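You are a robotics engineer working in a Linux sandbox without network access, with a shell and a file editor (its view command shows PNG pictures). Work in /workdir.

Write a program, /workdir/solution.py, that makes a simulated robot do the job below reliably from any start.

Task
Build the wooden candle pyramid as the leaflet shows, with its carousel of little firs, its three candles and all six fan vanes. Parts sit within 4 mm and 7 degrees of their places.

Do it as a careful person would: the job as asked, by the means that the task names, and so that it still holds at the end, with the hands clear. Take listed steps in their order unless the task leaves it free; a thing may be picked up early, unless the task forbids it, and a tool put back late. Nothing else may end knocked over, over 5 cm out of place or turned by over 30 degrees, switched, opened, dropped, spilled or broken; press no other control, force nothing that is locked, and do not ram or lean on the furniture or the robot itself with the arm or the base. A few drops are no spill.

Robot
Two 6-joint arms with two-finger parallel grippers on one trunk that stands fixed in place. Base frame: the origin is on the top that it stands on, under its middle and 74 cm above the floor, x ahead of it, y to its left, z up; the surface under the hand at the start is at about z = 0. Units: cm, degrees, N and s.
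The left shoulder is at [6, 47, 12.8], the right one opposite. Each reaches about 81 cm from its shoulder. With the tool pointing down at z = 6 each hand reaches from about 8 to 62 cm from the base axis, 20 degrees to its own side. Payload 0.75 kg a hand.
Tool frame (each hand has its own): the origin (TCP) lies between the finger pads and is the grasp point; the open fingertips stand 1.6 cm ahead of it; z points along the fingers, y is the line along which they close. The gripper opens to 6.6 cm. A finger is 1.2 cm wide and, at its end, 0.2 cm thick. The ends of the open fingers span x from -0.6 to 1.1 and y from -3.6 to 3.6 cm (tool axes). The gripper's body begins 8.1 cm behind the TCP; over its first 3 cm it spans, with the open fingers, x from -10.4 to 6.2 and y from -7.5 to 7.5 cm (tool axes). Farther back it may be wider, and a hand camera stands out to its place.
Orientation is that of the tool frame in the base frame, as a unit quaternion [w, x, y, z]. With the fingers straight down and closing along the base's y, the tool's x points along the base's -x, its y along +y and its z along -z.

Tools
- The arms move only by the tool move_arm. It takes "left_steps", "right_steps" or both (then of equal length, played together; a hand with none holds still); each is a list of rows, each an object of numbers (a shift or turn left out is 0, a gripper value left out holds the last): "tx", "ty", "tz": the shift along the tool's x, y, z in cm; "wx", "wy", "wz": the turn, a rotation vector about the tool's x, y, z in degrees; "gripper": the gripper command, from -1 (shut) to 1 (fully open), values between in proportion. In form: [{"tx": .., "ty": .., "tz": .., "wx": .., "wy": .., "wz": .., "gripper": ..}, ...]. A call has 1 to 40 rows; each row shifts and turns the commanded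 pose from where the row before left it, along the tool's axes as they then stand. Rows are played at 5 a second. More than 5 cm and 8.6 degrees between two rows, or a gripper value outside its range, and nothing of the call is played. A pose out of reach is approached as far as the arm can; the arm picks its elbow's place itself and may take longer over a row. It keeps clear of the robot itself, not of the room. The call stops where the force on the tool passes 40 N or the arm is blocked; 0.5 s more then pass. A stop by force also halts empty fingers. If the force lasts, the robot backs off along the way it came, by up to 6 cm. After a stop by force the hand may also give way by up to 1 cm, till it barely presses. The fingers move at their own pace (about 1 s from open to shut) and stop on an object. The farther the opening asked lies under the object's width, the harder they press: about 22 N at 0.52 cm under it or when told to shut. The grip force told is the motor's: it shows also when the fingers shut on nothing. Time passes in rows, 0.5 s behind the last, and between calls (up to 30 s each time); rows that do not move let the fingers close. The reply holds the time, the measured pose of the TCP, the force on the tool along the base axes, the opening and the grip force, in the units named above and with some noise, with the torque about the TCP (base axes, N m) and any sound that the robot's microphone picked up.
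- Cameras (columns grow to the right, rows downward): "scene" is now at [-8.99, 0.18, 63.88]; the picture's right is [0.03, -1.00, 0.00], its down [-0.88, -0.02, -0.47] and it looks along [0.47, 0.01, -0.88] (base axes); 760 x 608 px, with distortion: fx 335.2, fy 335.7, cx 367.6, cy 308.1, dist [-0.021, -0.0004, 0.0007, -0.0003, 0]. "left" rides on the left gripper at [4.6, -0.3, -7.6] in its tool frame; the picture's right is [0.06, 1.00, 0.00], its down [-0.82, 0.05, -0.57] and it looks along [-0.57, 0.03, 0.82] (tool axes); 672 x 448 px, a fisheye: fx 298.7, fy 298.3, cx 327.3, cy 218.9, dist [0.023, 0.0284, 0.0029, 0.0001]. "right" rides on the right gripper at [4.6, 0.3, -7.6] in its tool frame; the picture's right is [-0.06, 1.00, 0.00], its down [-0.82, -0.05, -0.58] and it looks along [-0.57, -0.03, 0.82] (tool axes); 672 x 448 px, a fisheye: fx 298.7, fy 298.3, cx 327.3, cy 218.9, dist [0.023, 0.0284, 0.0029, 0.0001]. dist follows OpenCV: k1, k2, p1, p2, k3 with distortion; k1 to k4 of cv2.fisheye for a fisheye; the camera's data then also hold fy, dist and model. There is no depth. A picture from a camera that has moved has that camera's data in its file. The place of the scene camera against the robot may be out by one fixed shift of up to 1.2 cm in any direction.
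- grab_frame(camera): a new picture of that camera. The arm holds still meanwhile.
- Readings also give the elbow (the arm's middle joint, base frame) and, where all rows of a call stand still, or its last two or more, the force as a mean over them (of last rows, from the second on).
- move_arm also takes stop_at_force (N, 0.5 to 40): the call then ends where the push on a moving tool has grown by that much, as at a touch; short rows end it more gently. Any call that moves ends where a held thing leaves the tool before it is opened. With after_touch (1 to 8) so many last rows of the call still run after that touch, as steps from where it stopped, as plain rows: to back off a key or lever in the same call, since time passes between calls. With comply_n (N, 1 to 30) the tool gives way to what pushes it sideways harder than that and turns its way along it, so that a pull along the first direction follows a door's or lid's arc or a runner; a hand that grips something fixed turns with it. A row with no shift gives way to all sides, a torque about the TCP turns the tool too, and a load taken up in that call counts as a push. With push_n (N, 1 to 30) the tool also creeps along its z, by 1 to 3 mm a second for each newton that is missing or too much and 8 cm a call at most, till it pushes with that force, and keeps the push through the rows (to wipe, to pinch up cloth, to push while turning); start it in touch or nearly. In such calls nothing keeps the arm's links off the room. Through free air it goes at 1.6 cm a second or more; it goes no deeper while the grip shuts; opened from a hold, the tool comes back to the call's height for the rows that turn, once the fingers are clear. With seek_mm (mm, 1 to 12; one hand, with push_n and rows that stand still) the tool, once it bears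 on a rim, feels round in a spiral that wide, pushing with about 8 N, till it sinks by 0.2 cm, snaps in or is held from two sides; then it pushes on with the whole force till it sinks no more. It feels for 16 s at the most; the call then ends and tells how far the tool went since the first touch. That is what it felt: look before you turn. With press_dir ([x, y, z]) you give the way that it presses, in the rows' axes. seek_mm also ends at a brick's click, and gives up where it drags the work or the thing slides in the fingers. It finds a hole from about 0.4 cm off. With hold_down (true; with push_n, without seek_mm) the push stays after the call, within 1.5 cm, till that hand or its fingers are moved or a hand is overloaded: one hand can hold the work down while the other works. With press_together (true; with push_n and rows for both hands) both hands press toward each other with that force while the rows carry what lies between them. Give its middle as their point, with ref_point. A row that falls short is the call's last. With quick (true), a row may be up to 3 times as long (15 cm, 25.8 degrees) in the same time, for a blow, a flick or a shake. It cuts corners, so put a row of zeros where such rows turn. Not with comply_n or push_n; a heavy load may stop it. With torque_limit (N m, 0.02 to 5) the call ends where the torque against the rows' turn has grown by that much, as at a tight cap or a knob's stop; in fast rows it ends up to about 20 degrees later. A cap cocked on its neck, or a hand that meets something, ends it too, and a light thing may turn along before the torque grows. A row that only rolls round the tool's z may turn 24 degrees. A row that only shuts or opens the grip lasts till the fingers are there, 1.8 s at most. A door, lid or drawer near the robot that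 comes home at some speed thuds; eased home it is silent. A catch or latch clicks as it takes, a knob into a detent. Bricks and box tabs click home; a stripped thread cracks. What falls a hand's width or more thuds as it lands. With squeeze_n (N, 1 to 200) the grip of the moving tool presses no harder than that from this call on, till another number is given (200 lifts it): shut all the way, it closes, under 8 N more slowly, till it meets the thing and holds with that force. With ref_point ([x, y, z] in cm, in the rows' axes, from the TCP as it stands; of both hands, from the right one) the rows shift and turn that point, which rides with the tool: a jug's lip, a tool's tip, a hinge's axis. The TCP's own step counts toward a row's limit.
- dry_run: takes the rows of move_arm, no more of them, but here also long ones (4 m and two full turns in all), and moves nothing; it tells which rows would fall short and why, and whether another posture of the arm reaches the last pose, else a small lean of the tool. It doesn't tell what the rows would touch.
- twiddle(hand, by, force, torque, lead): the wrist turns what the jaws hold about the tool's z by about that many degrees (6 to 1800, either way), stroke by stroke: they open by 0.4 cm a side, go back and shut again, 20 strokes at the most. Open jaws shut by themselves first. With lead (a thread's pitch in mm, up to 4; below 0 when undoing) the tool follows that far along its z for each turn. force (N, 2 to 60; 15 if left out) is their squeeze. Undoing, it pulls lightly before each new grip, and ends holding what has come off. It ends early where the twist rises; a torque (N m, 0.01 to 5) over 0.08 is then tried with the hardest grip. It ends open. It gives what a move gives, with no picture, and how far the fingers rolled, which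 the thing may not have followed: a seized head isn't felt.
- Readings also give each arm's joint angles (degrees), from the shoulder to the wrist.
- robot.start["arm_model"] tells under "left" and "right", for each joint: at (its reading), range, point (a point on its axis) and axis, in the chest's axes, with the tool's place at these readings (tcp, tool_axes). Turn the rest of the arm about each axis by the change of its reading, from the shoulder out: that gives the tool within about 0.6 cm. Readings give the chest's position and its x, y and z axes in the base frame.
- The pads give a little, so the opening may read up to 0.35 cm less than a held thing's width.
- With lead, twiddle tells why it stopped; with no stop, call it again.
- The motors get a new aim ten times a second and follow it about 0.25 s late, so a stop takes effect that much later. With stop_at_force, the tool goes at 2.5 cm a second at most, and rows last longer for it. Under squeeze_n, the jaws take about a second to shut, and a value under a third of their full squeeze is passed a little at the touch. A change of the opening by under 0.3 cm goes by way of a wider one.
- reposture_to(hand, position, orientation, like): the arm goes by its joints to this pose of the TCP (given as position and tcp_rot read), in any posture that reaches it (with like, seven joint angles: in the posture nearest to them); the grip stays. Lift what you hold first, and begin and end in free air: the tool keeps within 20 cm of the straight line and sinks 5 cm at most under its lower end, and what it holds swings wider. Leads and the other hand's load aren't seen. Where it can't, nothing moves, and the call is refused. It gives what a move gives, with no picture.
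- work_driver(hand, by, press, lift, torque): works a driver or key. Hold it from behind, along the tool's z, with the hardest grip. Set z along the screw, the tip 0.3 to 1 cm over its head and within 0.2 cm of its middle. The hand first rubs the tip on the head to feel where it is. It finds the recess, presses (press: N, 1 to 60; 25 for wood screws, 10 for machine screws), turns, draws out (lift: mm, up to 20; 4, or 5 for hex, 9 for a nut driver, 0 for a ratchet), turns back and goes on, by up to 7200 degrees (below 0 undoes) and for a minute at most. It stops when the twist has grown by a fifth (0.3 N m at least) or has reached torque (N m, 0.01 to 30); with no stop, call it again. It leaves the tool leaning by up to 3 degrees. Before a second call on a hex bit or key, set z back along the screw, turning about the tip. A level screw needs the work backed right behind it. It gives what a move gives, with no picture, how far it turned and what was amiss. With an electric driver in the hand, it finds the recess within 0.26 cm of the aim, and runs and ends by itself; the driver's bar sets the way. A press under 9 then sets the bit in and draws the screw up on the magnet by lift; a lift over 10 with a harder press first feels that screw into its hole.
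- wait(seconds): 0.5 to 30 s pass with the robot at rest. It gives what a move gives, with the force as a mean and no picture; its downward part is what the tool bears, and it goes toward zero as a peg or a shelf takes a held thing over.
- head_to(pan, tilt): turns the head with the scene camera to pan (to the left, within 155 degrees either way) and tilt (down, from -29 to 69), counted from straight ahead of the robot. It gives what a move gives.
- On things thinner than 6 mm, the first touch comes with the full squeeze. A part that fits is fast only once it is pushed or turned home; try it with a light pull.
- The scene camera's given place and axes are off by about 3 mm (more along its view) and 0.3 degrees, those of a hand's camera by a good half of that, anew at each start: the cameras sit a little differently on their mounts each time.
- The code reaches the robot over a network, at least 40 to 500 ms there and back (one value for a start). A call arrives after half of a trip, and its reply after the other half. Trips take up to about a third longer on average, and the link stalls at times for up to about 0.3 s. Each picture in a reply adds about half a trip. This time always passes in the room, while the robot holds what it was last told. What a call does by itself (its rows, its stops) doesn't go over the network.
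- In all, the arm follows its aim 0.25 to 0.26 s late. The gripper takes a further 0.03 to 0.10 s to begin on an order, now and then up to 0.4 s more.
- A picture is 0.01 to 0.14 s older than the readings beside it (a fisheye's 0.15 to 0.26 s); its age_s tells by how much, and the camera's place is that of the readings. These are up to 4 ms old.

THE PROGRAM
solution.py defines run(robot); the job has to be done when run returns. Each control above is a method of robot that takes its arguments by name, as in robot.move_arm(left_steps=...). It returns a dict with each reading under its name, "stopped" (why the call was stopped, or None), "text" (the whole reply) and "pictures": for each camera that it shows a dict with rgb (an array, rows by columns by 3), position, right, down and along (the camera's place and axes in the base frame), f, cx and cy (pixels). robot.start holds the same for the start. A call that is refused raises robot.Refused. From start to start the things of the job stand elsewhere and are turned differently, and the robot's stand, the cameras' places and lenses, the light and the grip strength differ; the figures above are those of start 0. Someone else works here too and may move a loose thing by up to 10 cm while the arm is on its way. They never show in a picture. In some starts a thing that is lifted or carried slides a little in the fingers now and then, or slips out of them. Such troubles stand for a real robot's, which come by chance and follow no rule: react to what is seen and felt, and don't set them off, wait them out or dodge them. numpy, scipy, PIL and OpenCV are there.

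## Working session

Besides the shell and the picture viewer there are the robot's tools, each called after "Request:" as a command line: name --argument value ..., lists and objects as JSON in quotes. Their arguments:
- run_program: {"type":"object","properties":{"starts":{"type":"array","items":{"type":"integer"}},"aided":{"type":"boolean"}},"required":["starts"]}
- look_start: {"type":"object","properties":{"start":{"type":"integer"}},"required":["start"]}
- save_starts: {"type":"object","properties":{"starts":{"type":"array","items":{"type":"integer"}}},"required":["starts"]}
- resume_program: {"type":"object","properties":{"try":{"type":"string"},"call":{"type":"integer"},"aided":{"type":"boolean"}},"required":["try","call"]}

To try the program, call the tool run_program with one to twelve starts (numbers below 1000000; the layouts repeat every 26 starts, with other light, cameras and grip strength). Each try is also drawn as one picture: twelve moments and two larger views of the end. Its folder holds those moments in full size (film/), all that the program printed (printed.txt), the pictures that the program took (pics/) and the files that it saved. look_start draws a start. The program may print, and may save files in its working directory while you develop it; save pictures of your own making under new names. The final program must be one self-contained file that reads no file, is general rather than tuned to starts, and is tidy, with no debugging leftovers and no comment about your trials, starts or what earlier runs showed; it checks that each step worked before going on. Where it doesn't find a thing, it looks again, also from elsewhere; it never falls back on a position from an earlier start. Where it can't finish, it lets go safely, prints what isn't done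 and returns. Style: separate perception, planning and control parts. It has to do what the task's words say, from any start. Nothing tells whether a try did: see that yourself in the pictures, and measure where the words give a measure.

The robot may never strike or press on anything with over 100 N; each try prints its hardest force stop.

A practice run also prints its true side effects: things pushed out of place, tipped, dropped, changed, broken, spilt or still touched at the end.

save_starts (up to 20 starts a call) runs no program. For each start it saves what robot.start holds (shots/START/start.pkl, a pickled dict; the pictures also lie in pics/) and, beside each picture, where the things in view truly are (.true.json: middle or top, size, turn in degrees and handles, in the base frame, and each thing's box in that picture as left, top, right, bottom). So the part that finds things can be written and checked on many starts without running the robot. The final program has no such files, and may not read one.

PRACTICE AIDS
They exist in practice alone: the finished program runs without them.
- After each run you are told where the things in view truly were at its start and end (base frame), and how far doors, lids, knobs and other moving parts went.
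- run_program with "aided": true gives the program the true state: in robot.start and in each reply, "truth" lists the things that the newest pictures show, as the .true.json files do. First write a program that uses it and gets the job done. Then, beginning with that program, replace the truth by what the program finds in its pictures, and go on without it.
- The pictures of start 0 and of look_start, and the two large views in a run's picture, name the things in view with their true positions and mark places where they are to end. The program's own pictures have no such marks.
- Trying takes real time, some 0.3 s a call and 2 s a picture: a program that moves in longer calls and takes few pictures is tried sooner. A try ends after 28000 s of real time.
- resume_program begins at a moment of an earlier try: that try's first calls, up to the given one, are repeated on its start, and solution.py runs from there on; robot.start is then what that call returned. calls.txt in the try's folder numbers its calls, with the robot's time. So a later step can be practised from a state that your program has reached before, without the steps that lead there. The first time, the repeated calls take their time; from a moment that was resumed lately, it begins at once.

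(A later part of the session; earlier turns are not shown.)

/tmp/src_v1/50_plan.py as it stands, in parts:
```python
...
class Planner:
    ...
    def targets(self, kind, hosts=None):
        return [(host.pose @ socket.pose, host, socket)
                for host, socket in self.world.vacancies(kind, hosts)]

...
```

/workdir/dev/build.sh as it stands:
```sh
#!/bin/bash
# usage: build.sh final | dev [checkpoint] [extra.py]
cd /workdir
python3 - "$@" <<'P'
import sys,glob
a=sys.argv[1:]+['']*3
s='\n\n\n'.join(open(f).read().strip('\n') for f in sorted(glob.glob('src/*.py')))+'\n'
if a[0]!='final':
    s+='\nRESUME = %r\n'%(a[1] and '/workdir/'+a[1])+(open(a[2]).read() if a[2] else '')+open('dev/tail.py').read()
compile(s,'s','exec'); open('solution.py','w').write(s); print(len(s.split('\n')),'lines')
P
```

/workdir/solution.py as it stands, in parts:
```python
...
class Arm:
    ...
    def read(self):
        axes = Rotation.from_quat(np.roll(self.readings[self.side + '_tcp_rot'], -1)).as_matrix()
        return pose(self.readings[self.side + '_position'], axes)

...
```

Request:
run_program --starts '[388,1013,1038,1006,1036,1010]'

```text
start 388: the program ran to its end; ended at 1267 s after 536 calls; force stops 0; side effects: none; picture: runs/032_start388/film.png
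truly, at the start (base frame, cm): pyramid base middle [33.6, 9.5, 1.8], turned -90.0 degrees; spindle middle [38.2, -3.9, 9.4], turned -84.0 degrees; carousel disc middle [16.1, -19.3, 1.4], turned -144.0 degrees; three-armed yoke middle [33.8, -16.7, 1.4], turned 173.0 degrees; fan hub middle [49.7, -2.6, 2.4], turned -92.0 degrees; little fir middle [11.4, 21.9, 0.9], turned -97.0 degrees; pillar middle [22.2, -5.3, 7.4], turned -84.0 degrees; pyramid candle middle [40.1, 27.2, 3.9], turned -89.0 degrees; little fir middle [48.0, 8.0, 2.7], turned -7.0 degrees; pillar middle [27.5, -4.8, 7.4], turned -84.0 degrees; pyramid candle middle [45.4, 27.3, 3.9], turned -89.0 degrees; little fir middle [18.8, 21.7, 1.0], turned -32.0 degrees; pillar middle [32.7, -4.3, 7.4], turned -84.0 degrees; pyramid candle middle [50.7, 27.4, 3.9], turned -89.0 degrees; fan vane middle [24.5, 40.4, 2.6], turned 90.0 degrees; fan vane middle [7.9, 26.9, 1.2], turned 73.0 degrees
truly, at the end (base frame, cm): pyramid base middle [33.6, 9.5, 1.8], turned -90.0 degrees; spindle middle [33.6, 9.5, 9.2], turned -165.0 degrees; carousel disc middle [33.7, 9.5, 4.8], turned -94.0 degrees; three-armed yoke middle [35.3, 9.6, 12.9], turned -90.0 degrees; fan hub middle [33.6, 9.5, 18.4], turned -90.0 degrees; little fir middle [30.5, 9.7, 6.6], turned 141.0 degrees; pillar middle [40.3, 9.6, 6.8], turned 130.0 degrees; pyramid candle middle [37.8, 16.7, 5.3], turned 161.0 degrees; little fir middle [35.1, 6.7, 6.6], turned 150.0 degrees; pillar middle [30.3, 15.2, 6.8], turned 173.0 degrees; pyramid candle middle [25.4, 9.4, 5.3], turned -51.0 degrees; little fir middle [35.5, 12.1, 6.6], turned -55.0 degrees; pillar middle [30.4, 3.8, 6.8], turned 30.0 degrees; pyramid candle middle [37.9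, 2.3, 5.3], turned -151.0 degrees; fan vane middle [39.4, 12.8, 18.4], turned 30.0 degrees; fan vane middle [33.6, 2.9, 18.4], turned -90.0 degrees
The pyramid is built.
calls 536 t 1267.2

start 1013: the program ran to its end; ended at 987 s after 502 calls; force stops 0; side effects: none; picture: runs/032_start1013/film.png
truly, at the start (base frame, cm): pyramid base middle [30.5, 12.6, 1.8], turned -88.0 degrees; spindle middle [35.1, -2.3, 9.4], turned -86.0 degrees; carousel disc middle [23.9, -16.2, 1.4], turned -79.0 degrees; three-armed yoke middle [44.6, -18.6, 1.4], turned -110.0 degrees; fan hub middle [41.6, -3.7, 2.4], turned -89.0 degrees; little fir middle [16.2, 26.3, 0.9], turned 78.0 degrees; pillar middle [19.0, -3.2, 7.4], turned -86.0 degrees; pyramid candle middle [38.8, 27.6, 3.9], turned -89.0 degrees; little fir middle [45.3, 22.6, 2.7], turned 12.0 degrees; pillar middle [24.3, -2.9, 7.4], turned -86.0 degrees; pyramid candle middle [44.1, 27.7, 3.9], turned -89.0 degrees; little fir middle [51.1, 20.0, 2.7], turned -130.0 degrees; pillar middle [29.6, -2.5, 7.4], turned -86.0 degrees; pyramid candle middle [49.4, 27.8, 3.9], turned -89.0 degrees; fan vane middle [21.1, 47.9, 0.7], turned -146.0 degrees; fan vane middle [49.1, 11.0, 0.7], turned -102.0 degrees
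truly, at the end (base frame, cm): pyramid base middle [30.6, 12.7, 1.8], turned -88.0 degrees; spindle middle [30.6, 12.7, 9.2], turned 16.0 degrees; carousel disc middle [30.6, 12.7, 4.8], turned 137.0 degrees; three-armed yoke middle [29.8, 11.2, 12.9], turned 152.0 degrees; fan hub middle [30.6, 12.8, 18.4], turned -149.0 degrees; little fir middle [27.5, 13.4, 6.6], turned -80.0 degrees; pillar middle [27.1, 18.3, 6.8], turned 169.0 degrees; pyramid candle middle [22.3, 12.3, 5.3], turned -87.0 degrees; little fir middle [32.8, 15.0, 6.6], turned 162.0 degrees; pillar middle [27.5, 6.9, 6.8], turned -108.0 degrees; pyramid candle middle [35.0, 5.7, 5.3], turned 177.0 degrees; little fir middle [31.6, 9.6, 6.6], turned -83.0 degrees; pillar middle [37.2, 12.9, 6.8], turned 123.0 degrees; pyramid candle middle [34.5, 20.0, 5.3], turned 151.0 degrees; fan vane middle [30.7, 6.1, 18.4], turned -89.0 degrees; fan vane middle [36.3, 16.2, 18.3], turned 31.0 degrees
The pyramid is built.
calls 502 t 987.2

start 1038: the program ran to its end; ended at 1117 s after 515 calls; force stops 0; side effects: none; picture: runs/032_start1038/film.png
truly, at the start (base frame, cm): pyramid base middle [33.6, 9.5, 1.8], turned -90.0 degrees; spindle middle [38.2, -3.9, 9.4], turned -84.0 degrees; carousel disc middle [16.1, -19.3, 1.4], turned -144.0 degrees; three-armed yoke middle [33.8, -16.7, 1.4], turned 173.0 degrees; fan hub middle [49.7, -2.6, 2.4], turned -92.0 degrees; little fir middle [11.4, 21.9, 0.9], turned -97.0 degrees; pillar middle [22.2, -5.3, 7.4], turned -84.0 degrees; pyramid candle middle [40.1, 27.2, 3.9], turned -89.0 degrees; little fir middle [48.0, 8.0, 2.7], turned -7.0 degrees; pillar middle [27.5, -4.8, 7.4], turned -84.0 degrees; pyramid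 candle middle [45.4, 27.3, 3.9], turned -89.0 degrees; little fir middle [18.8, 21.7, 1.0], turned -32.0 degrees; pillar middle [32.7, -4.3, 7.4], turned -84.0 degrees; pyramid candle middle [50.7, 27.4, 3.9], turned -89.0 degrees; fan vane middle [24.5, 40.4, 2.6], turned 90.0 degrees; fan vane middle [7.9, 26.9, 1.2], turned 73.0 degrees
truly, at the end (base frame, cm): pyramid base middle [33.6, 9.5, 1.8], turned -90.0 degrees; spindle middle [33.6, 9.5, 9.2], turned -165.0 degrees; carousel disc middle [33.6, 9.5, 4.8], turned -97.0 degrees; three-armed yoke middle [32.8, 8.1, 12.9], turned 150.0 degrees; fan hub middle [33.6, 9.5, 18.4], turned -90.0 degrees; little fir middle [30.5, 9.9, 6.6], turned 126.0 degrees; pillar middle [30.3, 15.2, 6.8], turned 164.0 degrees; pyramid candle middle [37.8, 2.3, 5.3], turned -90.0 degrees; little fir middle [34.9, 6.6, 6.6], turned 148.0 degrees; pillar middle [30.3, 3.8, 6.8], turned -111.0 degrees; pyramid candle middle [37.7, 16.7, 5.3], turned 150.0 degrees; little fir middle [35.5, 12.0, 6.6], turned -79.0 degrees; pillar middle [40.3, 9.5, 6.8], turned 130.0 degrees; pyramid candle middle [25.4, 9.5, 5.3], turned -100.0 degrees; fan vane middle [33.6, 2.9, 18.4], turned -90.0 degrees; fan vane middle [27.9, 12.9, 18.4], turned 150.0 degrees
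The pyramid is built.
calls 515 t 1116.7

start 1006: the program ran to its end; ended at 1003 s after 506 calls; force stops 0; side effects: none; picture: runs/032_start1006/film.png
truly, at the start (base frame, cm): pyramid base middle [31.0, 5.2, 1.8], turned 88.0 degrees; spindle middle [44.8, -13.1, 9.4], turned -93.0 degrees; carousel disc middle [19.8, -23.8, 1.4], turned 110.0 degrees; three-armed yoke middle [47.8, -24.8, 1.4], turned 87.0 degrees; fan hub middle [48.4, 0.3, 2.4], turned 161.0 degrees; little fir middle [19.6, 20.3, 2.7], turned -70.0 degrees; pillar middle [28.7, -12.1, 7.4], turned -93.0 degrees; pyramid candle middle [40.4, 21.5, 3.9], turned -90.0 degrees; little fir middle [19.8, 30.5, 2.7], turned 3.0 degrees; pillar middle [34.0, -12.4, 7.4], turned -93.0 degrees; pyramid candle middle [45.7, 21.5, 3.9], turned -90.0 degrees; little fir middle [26.1, 25.6, 2.3], turned 52.0 degrees; pillar middle [39.3, -12.7, 7.4], turned -93.0 degrees; pyramid candle middle [51.0, 21.5, 3.9], turned -90.0 degrees; fan vane middle [11.2, 29.4, 0.7], turned -134.0 degrees; fan vane middle [29.8, 35.4, 2.6], turned 90.0 degrees
truly, at the end (base frame, cm): pyramid base middle [31.1, 5.2, 1.8], turned 88.0 degrees; spindle middle [31.1, 5.2, 9.2], turned -139.0 degrees; carousel disc middle [31.0, 5.2, 4.8], turned 158.0 degrees; three-armed yoke middle [31.8, 3.8, 12.9], turned -152.0 degrees; fan hub middle [31.1, 5.2, 18.4], turned 150.0 degrees; little fir middle [33.0, 2.7, 6.6], turned -16.0 degrees; pillar middle [34.1, -0.6, 6.8], turned -64.0 degrees; pyramid candle middle [27.2, 12.5, 5.3], turned -133.0 degrees; little fir middle [32.2, 8.1, 6.6], turned -137.0 degrees; pillar middle [34.6, 10.8, 6.8], turned -121.0 degrees; pyramid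 candle middle [26.7, -1.9, 5.3], turned -42.0 degrees; little fir middle [27.9, 4.7, 6.6], turned 13.0 degrees; pillar middle [24.5, 5.4, 6.8], turned 149.0 degrees; fan vane middle [36.8, 8.6, 18.4], turned 30.0 degrees; fan vane middle [25.3, 8.5, 18.4], turned 150.0 degrees; fan vane middle [31.1, 11.9, 18.4], turned 90.0 degrees
The pyramid is built.
calls 506 t 1002.5

start 1036: the program ran to its end; ended at 957 s after 516 calls; force stops 0; side effects: none; picture: runs/032_start1036/film.png
truly, at the start (base frame, cm): pyramid base middle [33.8, 6.5, 1.8], turned -88.0 degrees; spindle middle [41.9, -10.2, 9.4], turned -92.0 degrees; carousel disc middle [23.1, -23.9, 1.4], turned -132.0 degrees; three-armed yoke middle [44.8, -22.0, 1.4], turned -94.0 degrees; fan hub middle [48.6, -10.0, 2.4], turned -89.0 degrees; little fir middle [20.1, -7.4, 2.7], turned -100.0 degrees; pillar middle [25.8, -9.6, 7.4], turned -92.0 degrees; pyramid candle middle [40.4, 21.5, 3.9], turned -90.0 degrees; little fir middle [48.9, 7.5, 2.7], turned 0.0 degrees; pillar middle [31.1, -9.8, 7.4], turned -92.0 degrees; pyramid candle middle [45.7, 21.5, 3.9], turned -90.0 degrees; little fir middle [39.4, 44.7, 2.7], turned 61.0 degrees; pillar middle [36.4, -9.9, 7.4], turned -92.0 degrees; pyramid candle middle [51.0, 21.5, 3.9], turned -90.0 degrees; fan vane middle [24.5, 35.4, 2.6], turned 90.0 degrees; fan vane middle [13.1, 24.1, 0.7], turned -115.0 degrees
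truly, at the end (base frame, cm): pyramid base middle [33.8, 6.5, 1.8], turned -88.0 degrees; spindle middle [33.8, 6.5, 9.2], turned -144.0 degrees; carousel disc middle [33.8, 6.4, 4.8], turned -97.0 degrees; three-armed yoke middle [35.5, 6.5, 12.9], turned -88.0 degrees; fan hub middle [33.8, 6.5, 18.4], turned -29.0 degrees; little fir middle [30.7, 6.8, 6.6], turned -61.0 degrees; pillar middle [30.3, 12.1, 6.8], turned -69.0 degrees; pyramid candle middle [25.5, 6.1, 5.3], turned -49.0 degrees; little fir middle [35.1, 3.5, 6.6], turned 51.0 degrees; pillar middle [40.5, 6.7, 6.8], turned -169.0 degrees; pyramid candle middle [38.2, -0.6, 5.3], turned -108.0 degrees; little fir middle [35.7, 9.0, 6.6], turned 86.0 degrees; pillar middle [30.7, 0.6, 6.8], turned -97.0 degrees; pyramid candle middle [37.7, 13.8, 5.3], turned 162.0 degrees; fan vane middle [28.1, 3.0, 18.4], turned -149.0 degrees; fan vane middle [39.5, 9.9, 18.4], turned 31.0 degrees
The pyramid is built.
calls 516 t 956.7

start 1010: the program ran to its end; ended at 988 s after 530 calls; force stops 0; side effects: none; picture: runs/032_start1010/film.png
truly, at the start (base frame, cm): pyramid base middle [33.8, 6.5, 1.8], turned -88.0 degrees; spindle middle [41.9, -10.2, 9.4], turned -92.0 degrees; carousel disc middle [23.1, -23.9, 1.4], turned -132.0 degrees; three-armed yoke middle [44.8, -22.0, 1.4], turned -94.0 degrees; fan hub middle [48.6, -10.0, 2.4], turned -89.0 degrees; little fir middle [20.1, -7.4, 2.7], turned -100.0 degrees; pillar middle [25.8, -9.6, 7.4], turned -92.0 degrees; pyramid candle middle [40.4, 21.5, 3.9], turned -90.0 degrees; little fir middle [48.9, 7.5, 2.7], turned 0.0 degrees; pillar middle [31.1, -9.8, 7.4], turned -92.0 degrees; pyramid candle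 middle [45.7, 21.5, 3.9], turned -90.0 degrees; little fir middle [39.4, 44.7, 2.7], turned 61.0 degrees; pillar middle [36.4, -9.9, 7.4], turned -92.0 degrees; pyramid candle middle [51.0, 21.5, 3.9], turned -90.0 degrees; fan vane middle [24.5, 35.4, 2.6], turned 90.0 degrees; fan vane middle [13.1, 24.1, 0.7], turned -115.0 degrees
truly, at the end (base frame, cm): pyramid base middle [33.8, 6.5, 1.8], turned -88.0 degrees; spindle middle [33.8, 6.5, 9.2], turned -140.0 degrees; carousel disc middle [33.8, 6.5, 4.8], turned -89.0 degrees; three-armed yoke middle [35.5, 6.6, 12.9], turned -88.0 degrees; fan hub middle [33.8, 6.6, 18.4], turned -31.0 degrees; little fir middle [35.4, 3.8, 6.6], turned 14.0 degrees; pillar middle [30.3, 12.1, 6.8], turned -70.0 degrees; pyramid candle middle [25.5, 6.2, 5.3], turned -88.0 degrees; little fir middle [30.6, 6.5, 6.6], turned 63.0 degrees; pillar middle [40.5, 6.7, 6.8], turned -169.0 degrees; pyramid candle middle [38.2, -0.5, 5.3], turned -98.0 degrees; little fir middle [35.4, 9.3, 6.6], turned -77.0 degrees; pillar middle [30.7, 0.7, 6.8], turned -90.0 degrees; pyramid candle middle [37.7, 13.8, 5.3], turned 171.0 degrees; fan vane middle [28.1, 10.0, 18.4], turned 149.0 degrees; fan vane middle [33.7, -0.1, 18.4], turned -91.0 degrees
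The pyramid is built.
calls 530 t 987.9
```

```bash
cd /workdir; dev/build.sh final; cp solution.py dev/final_1825.py; mkdir -p dev/src_bak_1825; cp src/*.py dev/src_bak_1825/; awk 'length>110' solution.py | wc -l; cat > dev/tidy.py <<'E'
import re,ast,collections
s=open('/workdir/solution.py').read(); t=ast.parse(s)
words=collections.Counter(re.findall(r'\w+',s))
for n in ast.walk(t):
    if isinstance(n,(ast.FunctionDef,ast.ClassDef)) and words[n.name]<2: print('unused',n.name)
for n in t.body:
    if isinstance(n,ast.Assign):
        for x in ast.walk(n.targets[0]):
            if isinstance(x,ast.Name) and words[x.id]<2: print('unused',x.id)
print(re.findall(r'.*(?:open\(|truth|pickle|imwrite|sleep).*',s))
E
python3 dev/tidy.py; rm -rf runs/014_start*/dbg
```

```text
2737 lines
0
unused __len__
[]
```

Request:
run_program --starts '[396,397,398,399,400,401,402,403,404,405,406,407]'

```text
start 396: the program ran to its end; ended at 1059 s after 493 calls; force stops 0; side effects: none; picture: runs/033_start396/film.png
truly, at the start (base frame, cm): pyramid base middle [19.4, 5.3, 1.8], turned 96.0 degrees; spindle middle [35.2, -10.9, 9.4], turned -94.0 degrees; carousel disc middle [25.4, -25.3, 1.4], turned -146.0 degrees; three-armed yoke middle [49.8, -25.8, 1.4], turned 169.0 degrees; fan hub middle [43.0, -9.7, 2.4], turned -93.0 degrees; little fir middle [12.2, 28.6, 2.7], turned 140.0 degrees; pillar middle [19.2, -9.5, 7.4], turned -94.0 degrees; pyramid candle middle [34.4, 20.1, 3.9], turned -91.0 degrees; little fir middle [20.8, 44.7, 2.7], turned 39.0 degrees; pillar middle [24.5, -10.0, 7.4], turned -94.0 degrees; pyramid candle middle [39.7, 20.1, 3.9], turned -91.0 degrees; little fir middle [13.0, 22.2, 2.7], turned 61.0 degrees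; pillar middle [29.8, -10.4, 7.4], turned -94.0 degrees; pyramid candle middle [45.0, 20.0, 3.9], turned -91.0 degrees; fan vane middle [1.0, 25.1, 0.7], turned -98.0 degrees; fan vane middle [24.0, 33.7, 2.6], turned 91.0 degrees
truly, at the end (base frame, cm): pyramid base middle [19.4, 5.3, 1.8], turned 96.0 degrees; spindle middle [19.4, 5.2, 9.2], turned -132.0 degrees; carousel disc middle [19.4, 5.3, 4.8], turned 32.0 degrees; three-armed yoke middle [20.4, 4.0, 12.9], turned -144.0 degrees; fan hub middle [19.3, 5.2, 18.4], turned -150.0 degrees; little fir middle [16.2, 5.1, 6.6], turned -50.0 degrees; pillar middle [22.1, 11.3, 6.8], turned -134.0 degrees; pyramid candle middle [14.5, 11.9, 5.3], turned -142.0 degrees; little fir middle [20.9, 8.0, 6.6], turned 60.0 degrees; pillar middle [23.3, -0.1, 6.8], turned 146.0 degrees; pyramid candle middle [16.1, -2.4, 5.3], turned -64.0 degrees; little fir middle [21.1, 2.6, 6.6], turned 39.0 degrees; pillar middle [12.8, 4.6, 6.8], turned -153.0 degrees; fan vane middle [19.3, 11.9, 18.4], turned 90.0 degrees; fan vane middle [13.6, 8.5, 18.4], turned 150.0 degrees; fan vane middle [19.4, -1.4, 18.4], turned -90.0 degrees
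The pyramid is built.

start 397: the program ran to its end; ended at 1019 s after 509 calls; force stops 0; side effects: none; picture: runs/033_start397/film.png
truly, at the start (base frame, cm): pyramid base middle [28.8, 10.5, 1.8], turned -90.0 degrees; spindle middle [28.9, -5.0, 9.4], turned -94.0 degrees; carousel disc middle [17.3, -15.5, 1.4], turned -84.0 degrees; three-armed yoke middle [34.4, -19.5, 1.4], turned -95.0 degrees; fan hub middle [44.4, 0.7, 2.4], turned -179.0 degrees; little fir middle [13.5, 21.4, 2.7], turned -54.0 degrees; pillar middle [12.9, -3.8, 7.4], turned -94.0 degrees; pyramid candle middle [35.4, 26.5, 3.9], turned -90.0 degrees; little fir middle [30.6, 30.6, 2.3], turned 122.0 degrees; pillar middle [18.2, -4.2, 7.4], turned -94.0 degrees; pyramid candle middle [40.7, 26.5, 3.9], turned -90.0 degrees; little fir middle [10.8, 28.8, 2.7], turned -72.0 degrees; pillar middle [23.5, -4.5, 7.4], turned -94.0 degrees; pyramid candle middle [46.0, 26.5, 3.9], turned -90.0 degrees; fan vane middle [19.8, 40.7, 2.6], turned 94.0 degrees; fan vane middle [2.0, 29.8, 0.7], turned 132.0 degrees
truly, at the end (base frame, cm): pyramid base middle [28.8, 10.5, 1.8], turned -90.0 degrees; spindle middle [28.9, 10.5, 9.2], turned -135.0 degrees; carousel disc middle [28.8, 10.5, 4.8], turned 153.0 degrees; three-armed yoke middle [28.0, 9.1, 12.9], turned 150.0 degrees; fan hub middle [28.8, 10.5, 18.4], turned 149.0 degrees; little fir middle [30.6, 7.8, 6.6], turned -46.0 degrees; pillar middle [25.5, 16.2, 6.8], turned -119.0 degrees; pyramid candle middle [20.6, 10.5, 5.3], turned -40.0 degrees; little fir middle [25.7, 10.3, 6.6], turned 21.0 degrees; pillar middle [35.5, 10.5, 6.8], turned -154.0 degrees; pyramid candle middle [33.0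, 3.3, 5.3], turned -110.0 degrees; little fir middle [30.3, 13.3, 6.6], turned 110.0 degrees; pillar middle [25.5, 4.8, 6.8], turned -119.0 degrees; pyramid candle middle [33.0, 17.6, 5.3], turned 160.0 degrees; fan vane middle [34.5, 7.0, 18.4], turned -31.0 degrees; fan vane middle [29.0, 17.1, 18.4], turned 89.0 degrees
The pyramid is built.

start 398: the program ran to its end; ended at 1572 s after 691 calls; force stops 0; side effects: none; picture: runs/033_start398/film.png
truly, at the start (base frame, cm): pyramid base middle [36.1, 4.0, 1.8], turned -86.0 degrees; spindle middle [42.2, -10.9, 9.4], turned -88.0 degrees; carousel disc middle [13.3, -22.2, 1.4], turned -91.0 degrees; three-armed yoke middle [38.0, -24.8, 1.4], turned -78.0 degrees; fan hub middle [49.1, -11.1, 2.4], turned -99.0 degrees; little fir middle [16.2, -8.8, 2.7], turned 132.0 degrees; pillar middle [26.2, -11.3, 7.4], turned -88.0 degrees; pyramid candle middle [41.1, 19.8, 3.9], turned -98.0 degrees; little fir middle [27.8, 15.0, 0.9], turned 157.0 degrees; pillar middle [31.5, -11.1, 7.4], turned -88.0 degrees; pyramid candle middle [46.4, 19.1, 3.9], turned -98.0 degrees; little fir middle [14.8, 18.4, 2.7], turned 148.0 degrees; pillar middle [36.8, -11.0, 7.4], turned -88.0 degrees; pyramid candle middle [51.7, 18.3, 3.9], turned -98.0 degrees; fan vane middle [12.3, 0.2, 0.7], turned 175.0 degrees; fan vane middle [29.2, 34.3, 0.7], turned 172.0 degrees
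truly, at the end (base frame, cm): pyramid base middle [36.2, 4.0, 1.8], turned -86.0 degrees; spindle middle [36.2, 4.0, 9.2], turned -163.0 degrees; carousel disc middle [36.2, 4.0, 4.8], turned 150.0 degrees; three-armed yoke middle [35.2, 5.3, 12.9], turned 34.0 degrees; fan hub middle [36.1, 3.9, 18.4], turned -29.0 degrees; little fir middle [37.8, 1.2, 6.6], turned -142.0 degrees; pillar middle [42.8, 4.4, 6.8], turned -165.0 degrees; pyramid candle middle [28.0, 3.4, 5.3], turned -85.0 degrees; little fir middle [33.0, 4.0, 6.6], turned -46.0 degrees; pillar middle [32.5, 9.5, 6.8], turned -62.0 degrees; pyramid candle middle [39.9, 11.4, 5.3], turned 165.0 degrees; little fir middle [37.7, 6.7, 6.6], turned 50.0 degrees; pillar middle [33.3, -2.0, 6.8], turned 125.0 degrees; pyramid candle middle [40.9, -2.9, 5.3], turned -37.0 degrees; fan vane middle [41.9, 0.7, 18.4], turned -29.0 degrees; fan vane middle [41.8, 7.3, 18.4], turned 31.0 degrees
Setback: stopped in row 10 (right hand): the held thing left the tool; the commanded pose is now the measured one
Setback: the fingers missed the vane
Setback: the fingers missed the vane
Setback: the vane is far from where it was meant to be
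Setback: the vane is far from where it was meant to be
The pyramid is built.

start 399: the program ran to its end; ended at 1344 s after 560 calls; force stops 0; side effects: none; picture: runs/033_start399/film.png
truly, at the start (base frame, cm): pyramid base middle [32.3, 4.1, 1.8], turned -92.0 degrees; spindle middle [49.0, -10.2, 9.4], turned -86.0 degrees; carousel disc middle [26.7, -23.6, 1.4], turned 152.0 degrees; three-armed yoke middle [41.7, -26.3, 1.4], turned 91.0 degrees; fan hub middle [48.6, 3.7, 2.4], turned 82.0 degrees; little fir middle [15.4, 22.3, 0.9], turned -131.0 degrees; pillar middle [33.0, -11.3, 7.4], turned -86.0 degrees; pyramid candle middle [38.5, 21.2, 3.9], turned -90.0 degrees; little fir middle [15.3, 24.5, 2.7], turned -10.0 degrees; pillar middle [38.3, -10.9, 7.4], turned -86.0 degrees; pyramid candle middle [43.8, 21.2, 3.9], turned -90.0 degrees; little fir middle [15.3, 13.5, 2.7], turned 105.0 degrees; pillar middle [43.6, -10.5, 7.4], turned -86.0 degrees; pyramid candle middle [49.1, 21.2, 3.9], turned -90.0 degrees; fan vane middle [24.5, 35.4, 2.6], turned 90.0 degrees; fan vane middle [29.8, 35.4, 2.6], turned 90.0 degrees
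truly, at the end (base frame, cm): pyramid base middle [32.3, 4.1, 1.8], turned -92.0 degrees; spindle middle [32.3, 4.1, 9.2], turned -108.0 degrees; carousel disc middle [32.3, 4.1, 4.8], turned 29.0 degrees; three-armed yoke middle [31.5, 5.6, 12.9], turned 28.0 degrees; fan hub middle [32.3, 4.1, 18.4], turned 89.0 degrees; little fir middle [34.0, 6.8, 6.6], turned 38.0 degrees; pillar middle [29.3, 10.0, 6.8], turned -133.0 degrees; pyramid candle middle [36.8, 11.1, 5.3], turned 169.0 degrees; little fir middle [33.9, 1.3, 6.6], turned -81.0 degrees; pillar middle [28.8, -1.5, 6.8], turned -13.0 degrees; pyramid candle middle [36.2, -3.3, 5.3], turned -10.0 degrees; little fir middle [29.2, 4.2, 6.6], turned -118.0 degrees; pillar middle [39.0, 3.8, 6.8], turned -42.0 degrees; pyramid candle middle [24.0, 4.4, 5.3], turned -107.0 degrees; fan vane middle [32.3, 10.8, 18.3], turned 89.0 degrees; fan vane middle [26.5, 0.9, 18.4], turned -150.0 degrees
Setback: the fingers missed the fir
Setback: the vane is not where it was
The pyramid is built.

start 400: the program ran to its end; ended at 896 s after 484 calls; force stops 0; side effects: none; picture: runs/033_start400/film.png
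truly, at the start (base frame, cm): pyramid base middle [29.4, 6.0, 1.8], turned -93.0 degrees; spindle middle [42.4, -10.8, 9.4], turned -88.0 degrees; carousel disc middle [26.5, -27.4, 1.4], turned -15.0 degrees; three-armed yoke middle [46.0, -25.6, 1.4], turned -81.0 degrees; fan hub middle [45.6, -1.5, 2.4], turned -103.0 degrees; little fir middle [14.8, 6.5, 2.7], turned 135.0 degrees; pillar middle [26.3, -11.3, 7.4], turned -88.0 degrees; pyramid candle middle [40.7, 23.0, 3.9], turned -86.0 degrees; little fir middle [19.3, -8.0, 2.7], turned 82.0 degrees; pillar middle [31.6, -11.1, 7.4], turned -88.0 degrees; pyramid candle middle [45.9, 23.4, 3.9], turned -86.0 degrees; little fir middle [49.8, 16.3, 2.7], turned -159.0 degrees; pillar middle [36.9, -10.9, 7.4], turned -88.0 degrees; pyramid candle middle [51.2, 23.7, 3.9], turned -86.0 degrees; fan vane middle [15.9, 32.3, 0.7], turned -42.0 degrees; fan vane middle [30.2, 35.7, 2.6], turned 90.0 degrees
truly, at the end (base frame, cm): pyramid base middle [29.4, 6.0, 1.8], turned -93.0 degrees; spindle middle [29.4, 6.0, 9.2], turned -141.0 degrees; carousel disc middle [29.4, 5.9, 4.8], turned 34.0 degrees; three-armed yoke middle [28.6, 7.5, 12.9], turned 27.0 degrees; fan hub middle [29.4, 6.0, 18.4], turned -90.0 degrees; little fir middle [30.8, 8.8, 6.6], turned 59.0 degrees; pillar middle [26.4, 11.8, 6.8], turned -74.0 degrees; pyramid candle middle [33.9, 12.9, 5.3], turned 177.0 degrees; little fir middle [31.2, 3.3, 6.6], turned -165.0 degrees; pillar middle [25.8, 0.4, 6.8], turned -170.0 degrees; pyramid candle middle [21.1, 6.3, 5.3], turned -54.0 degrees; little fir middle [26.3, 5.7, 6.6], turned 141.0 degrees; pillar middle [36.0, 5.7, 6.8], turned -104.0 degrees; pyramid candle middle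 [33.2, -1.4, 5.3], turned -54.0 degrees; fan vane middle [29.4, 12.6, 18.4], turned 90.0 degrees; fan vane middle [23.7, 2.6, 18.4], turned -150.0 degrees
The pyramid is built.

start 401: the program ran to its end; ended at 947 s after 493 calls; force stops 0; side effects: none; picture: runs/033_start401/film.png
truly, at the start (base frame, cm): pyramid base middle [24.9, 5.9, 1.8], turned 5.0 degrees; spindle middle [29.7, -9.7, 9.4], turned -85.0 degrees; carousel disc middle [26.1, -23.0, 1.4], turned -34.0 degrees; three-armed yoke middle [41.9, -20.3, 1.4], turned -89.0 degrees; fan hub middle [45.6, -5.7, 2.4], turned -109.0 degrees; little fir middle [21.4, 21.2, 2.7], turned -42.0 degrees; pillar middle [13.6, -10.9, 7.4], turned -85.0 degrees; pyramid candle middle [40.5, 21.5, 3.9], turned -90.0 degrees; little fir middle [50.7, 6.1, 2.7], turned 47.0 degrees; pillar middle [18.9, -10.5, 7.4], turned -85.0 degrees; pyramid candle middle [45.8, 21.5, 3.9], turned -90.0 degrees; little fir middle [16.7, 24.6, 2.7], turned 157.0 degrees; pillar middle [24.2, -10.0, 7.4], turned -85.0 degrees; pyramid candle middle [51.1, 21.5, 3.9], turned -90.0 degrees; fan vane middle [24.5, 35.4, 2.6], turned 90.0 degrees; fan vane middle [29.8, 35.4, 2.6], turned 90.0 degrees
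truly, at the end (base frame, cm): pyramid base middle [25.0, 6.0, 1.8], turned 5.0 degrees; spindle middle [25.0, 6.0, 9.2], turned -134.0 degrees; carousel disc middle [25.0, 5.9, 4.8], turned -102.0 degrees; three-armed yoke middle [26.4, 5.3, 12.9], turned -115.0 degrees; fan hub middle [24.9, 6.0, 18.4], turned -91.0 degrees; little fir middle [21.9, 6.6, 6.6], turned -23.0 degrees; pillar middle [19.6, 2.2, 6.8], turned -77.0 degrees; pyramid candle middle [31.8, 10.6, 5.3], turned 143.0 degrees; pillar middle [24.5, 12.6, 6.8], turned -46.0 degrees; pyramid candle middle [25.6, -2.3, 5.3], turned -95.0 degrees; little fir middle [27.1, 8.4, 6.6], turned -13.0 degrees; pillar middle [30.9, 3.1, 6.8], turned -106.0 degrees; pyramid candle middle [17.5, 9.5, 5.3], turned -126.0 degrees; fan vane middle [30.6, 2.6, 18.4], turned -31.0 degrees; fan vane middle [25.0, 12.6, 18.4], turned 89.0 degrees; fan vane middle [24.9, -0.7, 18.4], turned -91.0 degrees
The pyramid is built.

start 402: the program ran to its end; ended at 1075 s after 509 calls; force stops 0; side effects: none; picture: runs/033_start402/film.png
truly, at the start (base frame, cm): pyramid base middle [37.6, 5.0, 1.8], turned -102.0 degrees; spindle middle [31.7, -10.7, 9.4], turned -88.0 degrees; carousel disc middle [26.0, -25.7, 1.4], turned 69.0 degrees; three-armed yoke middle [44.4, -24.5, 1.4], turned 7.0 degrees; fan hub middle [48.5, -11.5, 2.4], turned -77.0 degrees; little fir middle [16.5, 11.6, 2.7], turned 21.0 degrees; pillar middle [15.7, -11.0, 7.4], turned -88.0 degrees; pyramid candle middle [40.5, 21.5, 3.9], turned -90.0 degrees; little fir middle [45.7, 44.5, 2.7], turned 30.0 degrees; pillar middle [21.0, -10.8, 7.4], turned -88.0 degrees; pyramid candle middle [45.8, 21.5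, 3.9], turned -90.0 degrees; little fir middle [18.2, 16.5, 2.7], turned -106.0 degrees; pillar middle [26.3, -10.7, 7.4], turned -88.0 degrees; pyramid candle middle [51.1, 21.5, 3.9], turned -90.0 degrees; fan vane middle [11.2, 33.5, 0.7], turned 65.0 degrees; fan vane middle [27.4, 33.4, 2.6], turned 92.0 degrees
truly, at the end (base frame, cm): pyramid base middle [37.7, 5.0, 1.8], turned -102.0 degrees; spindle middle [37.7, 5.0, 9.2], turned -142.0 degrees; carousel disc middle [37.7, 5.0, 4.8], turned 27.0 degrees; three-armed yoke middle [39.3, 4.7, 12.9], turned -103.0 degrees; fan hub middle [37.7, 5.0, 18.4], turned -34.0 degrees; little fir middle [39.2, 2.2, 6.6], turned -3.0 degrees; pillar middle [35.7, 11.3, 6.8], turned -118.0 degrees; pyramid candle middle [29.6, 6.8, 5.3], turned -64.0 degrees; little fir middle [39.4, 7.7, 6.6], turned -1.0 degrees; pillar middle [33.2, 0.2, 6.8], turned -26.0 degrees; pyramid candle middle [40.2, -2.9, 5.3], turned 160.0 degrees; little fir middle [34.5, 5.2, 6.6], turned -176.0 degrees; pillar middle [44.2, 3.6, 6.8], turned -175.0 degrees; pyramid candle middle [43.3, 11.1, 5.3], turned 102.0 degrees; fan vane middle [43.6, 7.9, 18.4], turned 26.0 degrees; fan vane middle [38.1, 11.6, 18.4], turned 87.0 degrees
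The pyramid is built.

start 403: the program ran to its end; ended at 1096 s after 533 calls; force stops 0; side effects: none; picture: runs/033_start403/film.png
truly, at the start (base frame, cm): pyramid base middle [32.4, 3.7, 1.8], turned -90.0 degrees; spindle middle [49.0, -12.6, 9.4], turned -98.0 degrees; carousel disc middle [20.4, -18.8, 1.4], turned 159.0 degrees; three-armed yoke middle [40.8, -23.8, 1.4], turned -1.0 degrees; fan hub middle [53.0, -20.5, 2.4], turned 14.0 degrees; little fir middle [16.4, -2.8, 2.7], turned 21.0 degrees; pillar middle [33.1, -10.1, 7.4], turned -98.0 degrees; pyramid candle middle [39.9, 21.9, 3.9], turned -91.0 degrees; little fir middle [50.6, -4.5, 2.7], turned 78.0 degrees; pillar middle [38.4, -10.9, 7.4], turned -98.0 degrees; pyramid candle middle [45.2, 21.8, 3.9], turned -91.0 degrees; little fir middle [45.5, 17.4, 2.7], turned 2.0 degrees; pillar middle [43.6, -11.7, 7.4], turned -98.0 degrees; pyramid candle middle [50.5, 21.8, 3.9], turned -91.0 degrees; fan vane middle [5.6, 29.3, 0.7], turned 126.0 degrees; fan vane middle [27.7, 35.5, 0.7], turned 159.0 degrees
truly, at the end (base frame, cm): pyramid base middle [32.4, 3.7, 1.8], turned -90.0 degrees; spindle middle [32.4, 3.7, 9.2], turned -153.0 degrees; carousel disc middle [32.5, 3.6, 4.8], turned 30.0 degrees; three-armed yoke middle [34.1, 3.6, 12.9], turned -90.0 degrees; fan hub middle [32.4, 3.7, 18.4], turned 86.0 degrees; little fir middle [34.0, 0.9, 6.6], turned 8.0 degrees; pillar middle [29.2, 9.4, 6.8], turned -90.0 degrees; pyramid candle middle [36.7, 10.8, 5.3], turned 170.0 degrees; little fir middle [29.3, 3.7, 6.6], turned 115.0 degrees; pillar middle [29.1, -2.0, 6.8], turned -31.0 degrees; pyramid candle middle [24.2, 3.7, 5.3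], turned -51.0 degrees; little fir middle [34.1, 6.4, 6.6], turned -156.0 degrees; pillar middle [39.1, 3.6, 6.8], turned -53.0 degrees; pyramid candle middle [36.6, -3.5, 5.3], turned 169.0 degrees; fan vane middle [32.0, -2.9, 18.5], turned -94.0 degrees; fan vane middle [26.9, 7.4, 18.3], turned 146.0 degrees
Setback: the vane is far from where it was meant to be
The pyramid is built.

start 404: the program ran to its end; ended at 1012 s after 505 calls; force stops 0; side effects: none; picture: runs/033_start404/film.png
truly, at the start (base frame, cm): pyramid base middle [34.8, 6.3, 1.8], turned -92.0 degrees; spindle middle [42.8, -12.7, 9.4], turned -100.0 degrees; carousel disc middle [10.2, -9.6, 1.4], turned 13.0 degrees; three-armed yoke middle [40.8, -24.9, 1.4], turned -93.0 degrees; fan hub middle [49.6, -12.9, 2.4], turned -92.0 degrees; little fir middle [18.1, 30.1, 2.7], turned 89.0 degrees; pillar middle [27.0, -9.9, 7.4], turned -100.0 degrees; pyramid candle middle [40.5, 21.5, 3.9], turned -90.0 degrees; little fir middle [27.0, 14.0, 1.0], turned -44.0 degrees; pillar middle [32.2, -10.8, 7.4], turned -100.0 degrees; pyramid candle middle [45.8, 21.5, 3.9], turned -90.0 degrees; little fir middle [43.2, 44.9, 2.7], turned -11.0 degrees; pillar middle [37.4, -11.7, 7.4], turned -100.0 degrees; pyramid candle middle [51.1, 21.5, 3.9], turned -90.0 degrees; fan vane middle [30.5, 42.0, 0.7], turned 48.0 degrees; fan vane middle [11.2, 19.7, 0.7], turned -97.0 degrees
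truly, at the end (base frame, cm): pyramid base middle [34.8, 6.3, 1.8], turned -92.0 degrees; spindle middle [34.9, 6.3, 9.2], turned -166.0 degrees; carousel disc middle [34.8, 6.3, 4.8], turned 37.0 degrees; three-armed yoke middle [34.1, 7.8, 12.9], turned 28.0 degrees; fan hub middle [34.9, 6.3, 18.4], turned -32.0 degrees; little fir middle [31.7, 6.0, 6.6], turned 23.0 degrees; pillar middle [41.5, 6.1, 6.8], turned 177.0 degrees; pyramid candle middle [26.6, 6.6, 5.3], turned -83.0 degrees; little fir middle [36.7, 3.8, 6.6], turned -87.0 degrees; pillar middle [31.7, 12.2, 6.8], turned -70.0 degrees; pyramid candle middle [39.2, 13.3, 5.3], turned 179.0 degrees; little fir middle [36.0, 9.3, 6.6], turned 29.0 degrees; pillar middle [31.3, 0.7, 6.8], turned 150.0 degrees; pyramid candle middle [38.8, -1.0, 5.3], turned -33.0 degrees; fan vane middle [34.6, -0.4, 18.3], turned -92.0 degrees; fan vane middle [40.7, 9.3, 18.4], turned 27.0 degrees
The pyramid is built.

start 405: the program ran to its end; ended at 919 s after 507 calls; force stops 0; side effects: none; picture: runs/033_start405/film.png
truly, at the start (base frame, cm): pyramid base middle [34.7, 7.9, 1.8], turned -87.0 degrees; spindle middle [39.4, -8.1, 9.4], turned -81.0 degrees; carousel disc middle [12.3, -11.0, 1.4], turned 120.0 degrees; three-armed yoke middle [43.5, -23.9, 1.4], turned -75.0 degrees; fan hub middle [47.8, -10.7, 2.4], turned -85.0 degrees; little fir middle [24.2, 44.1, 2.7], turned -152.0 degrees; pillar middle [23.5, -10.6, 7.4], turned -81.0 degrees; pyramid candle middle [40.5, 21.5, 3.9], turned -90.0 degrees; little fir middle [17.6, 10.0, 2.7], turned 108.0 degrees; pillar middle [28.7, -9.7, 7.4], turned -81.0 degrees; pyramid candle middle [45.8, 21.5,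 3.9], turned -90.0 degrees; little fir middle [20.0, 4.3, 2.7], turned -89.0 degrees; pillar middle [33.9, -8.9, 7.4], turned -81.0 degrees; pyramid candle middle [51.1, 21.5, 3.9], turned -90.0 degrees; fan vane middle [12.9, 32.2, 0.7], turned 137.0 degrees; fan vane middle [30.1, 37.9, 2.6], turned 90.0 degrees
truly, at the end (base frame, cm): pyramid base middle [34.7, 7.9, 1.8], turned -87.0 degrees; spindle middle [34.7, 7.9, 9.2], turned -147.0 degrees; carousel disc middle [34.7, 7.9, 4.8], turned 143.0 degrees; three-armed yoke middle [33.8, 9.3, 12.9], turned 33.0 degrees; fan hub middle [34.7, 7.9, 18.4], turned -90.0 degrees; little fir middle [36.6, 10.4, 6.6], turned -178.0 degrees; pillar middle [31.1, 13.4, 6.8], turned -132.0 degrees; pyramid candle middle [26.4, 7.4, 5.3], turned -47.0 degrees; little fir middle [31.5, 8.3, 6.6], turned 45.0 degrees; pillar middle [31.7, 2.0, 6.8], turned -158.0 degrees; pyramid candle middle [39.3, 1.0, 5.3], turned -107.0 degrees; little fir middle [35.9, 5.0, 6.6], turned -42.0 degrees; pillar middle [41.3, 8.3, 6.8], turned -106.0 degrees; pyramid candle middle [38.5, 15.3, 5.3], turned 162.0 degrees; fan vane middle [40.4, 4.6, 18.4], turned -30.0 degrees; fan vane middle [34.6, 1.3, 18.4], turned -90.0 degrees
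The pyramid is built.

start 406: the program ran to its end; ended at 1003 s after 508 calls; force stops 0; side effects: none; picture: runs/033_start406/film.png
truly, at the start (base frame, cm): pyramid base middle [33.8, 5.5, 1.8], turned -90.0 degrees; spindle middle [45.4, -9.1, 9.4], turned -90.0 degrees; carousel disc middle [15.6, -18.1, 1.4], turned -92.0 degrees; three-armed yoke middle [43.3, -22.9, 1.4], turned -68.0 degrees; fan hub middle [50.4, 7.5, 2.4], turned 98.0 degrees; little fir middle [18.7, 5.6, 2.7], turned -66.0 degrees; pillar middle [29.4, -8.9, 7.4], turned -90.0 degrees; pyramid candle middle [39.4, 22.5, 3.9], turned -84.0 degrees; little fir middle [16.0, 11.5, 2.7], turned 138.0 degrees; pillar middle [34.7, -8.9, 7.4], turned -90.0 degrees; pyramid candle middle [44.6, 23.0, 3.9], turned -84.0 degrees; little fir middle [29.3, 16.3, 2.0], turned -116.0 degrees; pillar middle [40.0, -9.0, 7.4], turned -90.0 degrees; pyramid candle middle [49.9, 23.5, 3.9], turned -84.0 degrees; fan vane middle [24.5, 35.4, 2.6], turned 90.0 degrees; fan vane middle [29.8, 35.4, 2.6], turned 90.0 degrees
truly, at the end (base frame, cm): pyramid base middle [33.8, 5.5, 1.8], turned -90.0 degrees; spindle middle [33.9, 5.5, 9.2], turned -150.0 degrees; carousel disc middle [33.9, 5.5, 4.8], turned 154.0 degrees; three-armed yoke middle [33.1, 7.0, 12.9], turned 30.0 degrees; fan hub middle [33.9, 5.5, 18.4], turned 87.0 degrees; little fir middle [30.7, 5.3, 6.6], turned -66.0 degrees; pillar middle [30.6, 11.2, 6.8], turned -73.0 degrees; pyramid candle middle [38.0, 12.7, 5.3], turned 170.0 degrees; little fir middle [35.3, 8.4, 6.6], turned -127.0 degrees; pillar middle [40.5, 5.5, 6.8], turned -159.0 degrees; pyramid candle middle [38.0, -1.7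, 5.3], turned -111.0 degrees; little fir middle [35.6, 2.9, 6.6], turned 175.0 degrees; pillar middle [30.6, -0.2, 6.8], turned -112.0 degrees; pyramid candle middle [25.6, 5.5, 5.3], turned -1.0 degrees; fan vane middle [33.5, -1.1, 18.4], turned -93.0 degrees; fan vane middle [39.4, 1.9, 18.4], turned -33.0 degrees
The pyramid is built.

start 407: the program ran to its end; ended at 1009 s after 528 calls; force stops 0; side effects: none; picture: runs/033_start407/film.png
truly, at the start (base frame, cm): pyramid base middle [34.4, 4.8, 1.8], turned -90.0 degrees; spindle middle [36.3, -8.5, 9.4], turned -89.0 degrees; carousel disc middle [17.4, -19.2, 1.4], turned 43.0 degrees; three-armed yoke middle [43.2, -20.7, 1.4], turned -173.0 degrees; fan hub middle [44.6, -9.2, 2.4], turned 0.0 degrees; little fir middle [49.4, 12.8, 2.7], turned -120.0 degrees; pillar middle [20.3, -8.5, 7.4], turned -89.0 degrees; pyramid candle middle [40.5, 21.5, 3.9], turned -90.0 degrees; little fir middle [20.4, 17.9, 2.7], turned 73.0 degrees; pillar middle [25.6, -8.5, 7.4], turned -89.0 degrees; pyramid candle middle [45.8, 21.5, 3.9], turned -90.0 degrees; little fir middle [50.1, 2.9, 2.7], turned -26.0 degrees; pillar middle [30.9, -8.5, 7.4], turned -89.0 degrees; pyramid candle middle [51.1, 21.5, 3.9], turned -90.0 degrees; fan vane middle [26.7, 40.9, 0.7], turned 105.0 degrees; fan vane middle [11.0, 31.5, 0.7], turned -167.0 degrees
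truly, at the end (base frame, cm): pyramid base middle [34.5, 4.8, 1.8], turned -90.0 degrees; spindle middle [34.5, 4.8, 9.2], turned -139.0 degrees; carousel disc middle [34.5, 4.8, 4.8], turned -91.0 degrees; three-armed yoke middle [33.6, 3.3, 12.9], turned 151.0 degrees; fan hub middle [34.5, 4.8, 18.4], turned -29.0 degrees; little fir middle [36.1, 7.5, 6.6], turned 120.0 degrees; pillar middle [31.1, 10.5, 6.8], turned -76.0 degrees; pyramid candle middle [38.6, 12.0, 5.3], turned 170.0 degrees; little fir middle [36.0, 2.0, 6.6], turned 135.0 degrees; pyramid candle middle [38.7, -2.4, 5.3], turned -19.0 degrees; little fir middle [31.3, 4.8, 6.6], turned -65.0 degrees; pillar middle [31.2, -1.0, 6.8], turned -11.0 degrees; pyramid candle middle [26.2, 4.7, 5.3], turned -99.0 degrees; fan vane middle [40.3, 1.5, 18.4], turned -29.0 degrees; fan vane middle [34.4, 11.4, 18.4], turned 91.0 degrees; fan vane middle [28.7, 8.0, 18.4], turned 151.0 degrees
The pyramid is built.
```

```bash
cd /workdir; cmp solution.py dev/final_1825.py && echo same; ls -d runs/033*; ls runs/033_start396; ls runs/033_start396/pics | tail -8; ls runs/033_start396/film; for d in runs/033*; do echo "== $d"; cat $d/printed.txt | tail -12; done
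```

```text
same
runs/033_start396
runs/033_start397
runs/033_start398
runs/033_start399
runs/033_start400
runs/033_start401
runs/033_start402
runs/033_start403
runs/033_start404
runs/033_start405
runs/033_start406
runs/033_start407
calls.txt
film
film.png
pics
printed.txt
solution.py
537_right.json
537_right.png
541_left.json
541_left.png
542_right.json
542_right.png
546_scene.json
546_scene.png
00_0s.png
01_45s.png
02_79s.png
03_113s.png
04_165s.png
05_244s.png
06_385s.png
07_544s.png
08_712s.png
09_836s.png
10_985s.png
11_1059s.png
== runs/033_start396
The pyramid is built.
== runs/033_start397
The pyramid is built.
== runs/033_start398
Setback: stopped in row 10 (right hand): the held thing left the tool; the commanded pose is now the measured one
Setback: the fingers missed the vane
Setback: the fingers missed the vane
Setback: the vane is far from where it was meant to be
Setback: the vane is far from where it was meant to be
The pyramid is built.
== runs/033_start399
Setback: the fingers missed the fir
Setback: the vane is not where it was
The pyramid is built.
== runs/033_start400
The pyramid is built.
== runs/033_start401
The pyramid is built.
== runs/033_start402
The pyramid is built.
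== runs/033_start403
Setback: the vane is far from where it was meant to be
The pyramid is built.
== runs/033_start404
The pyramid is built.
== runs/033_start405
The pyramid is built.
== runs/033_start406
The pyramid is built.
== runs/033_start407
The pyramid is built.
```

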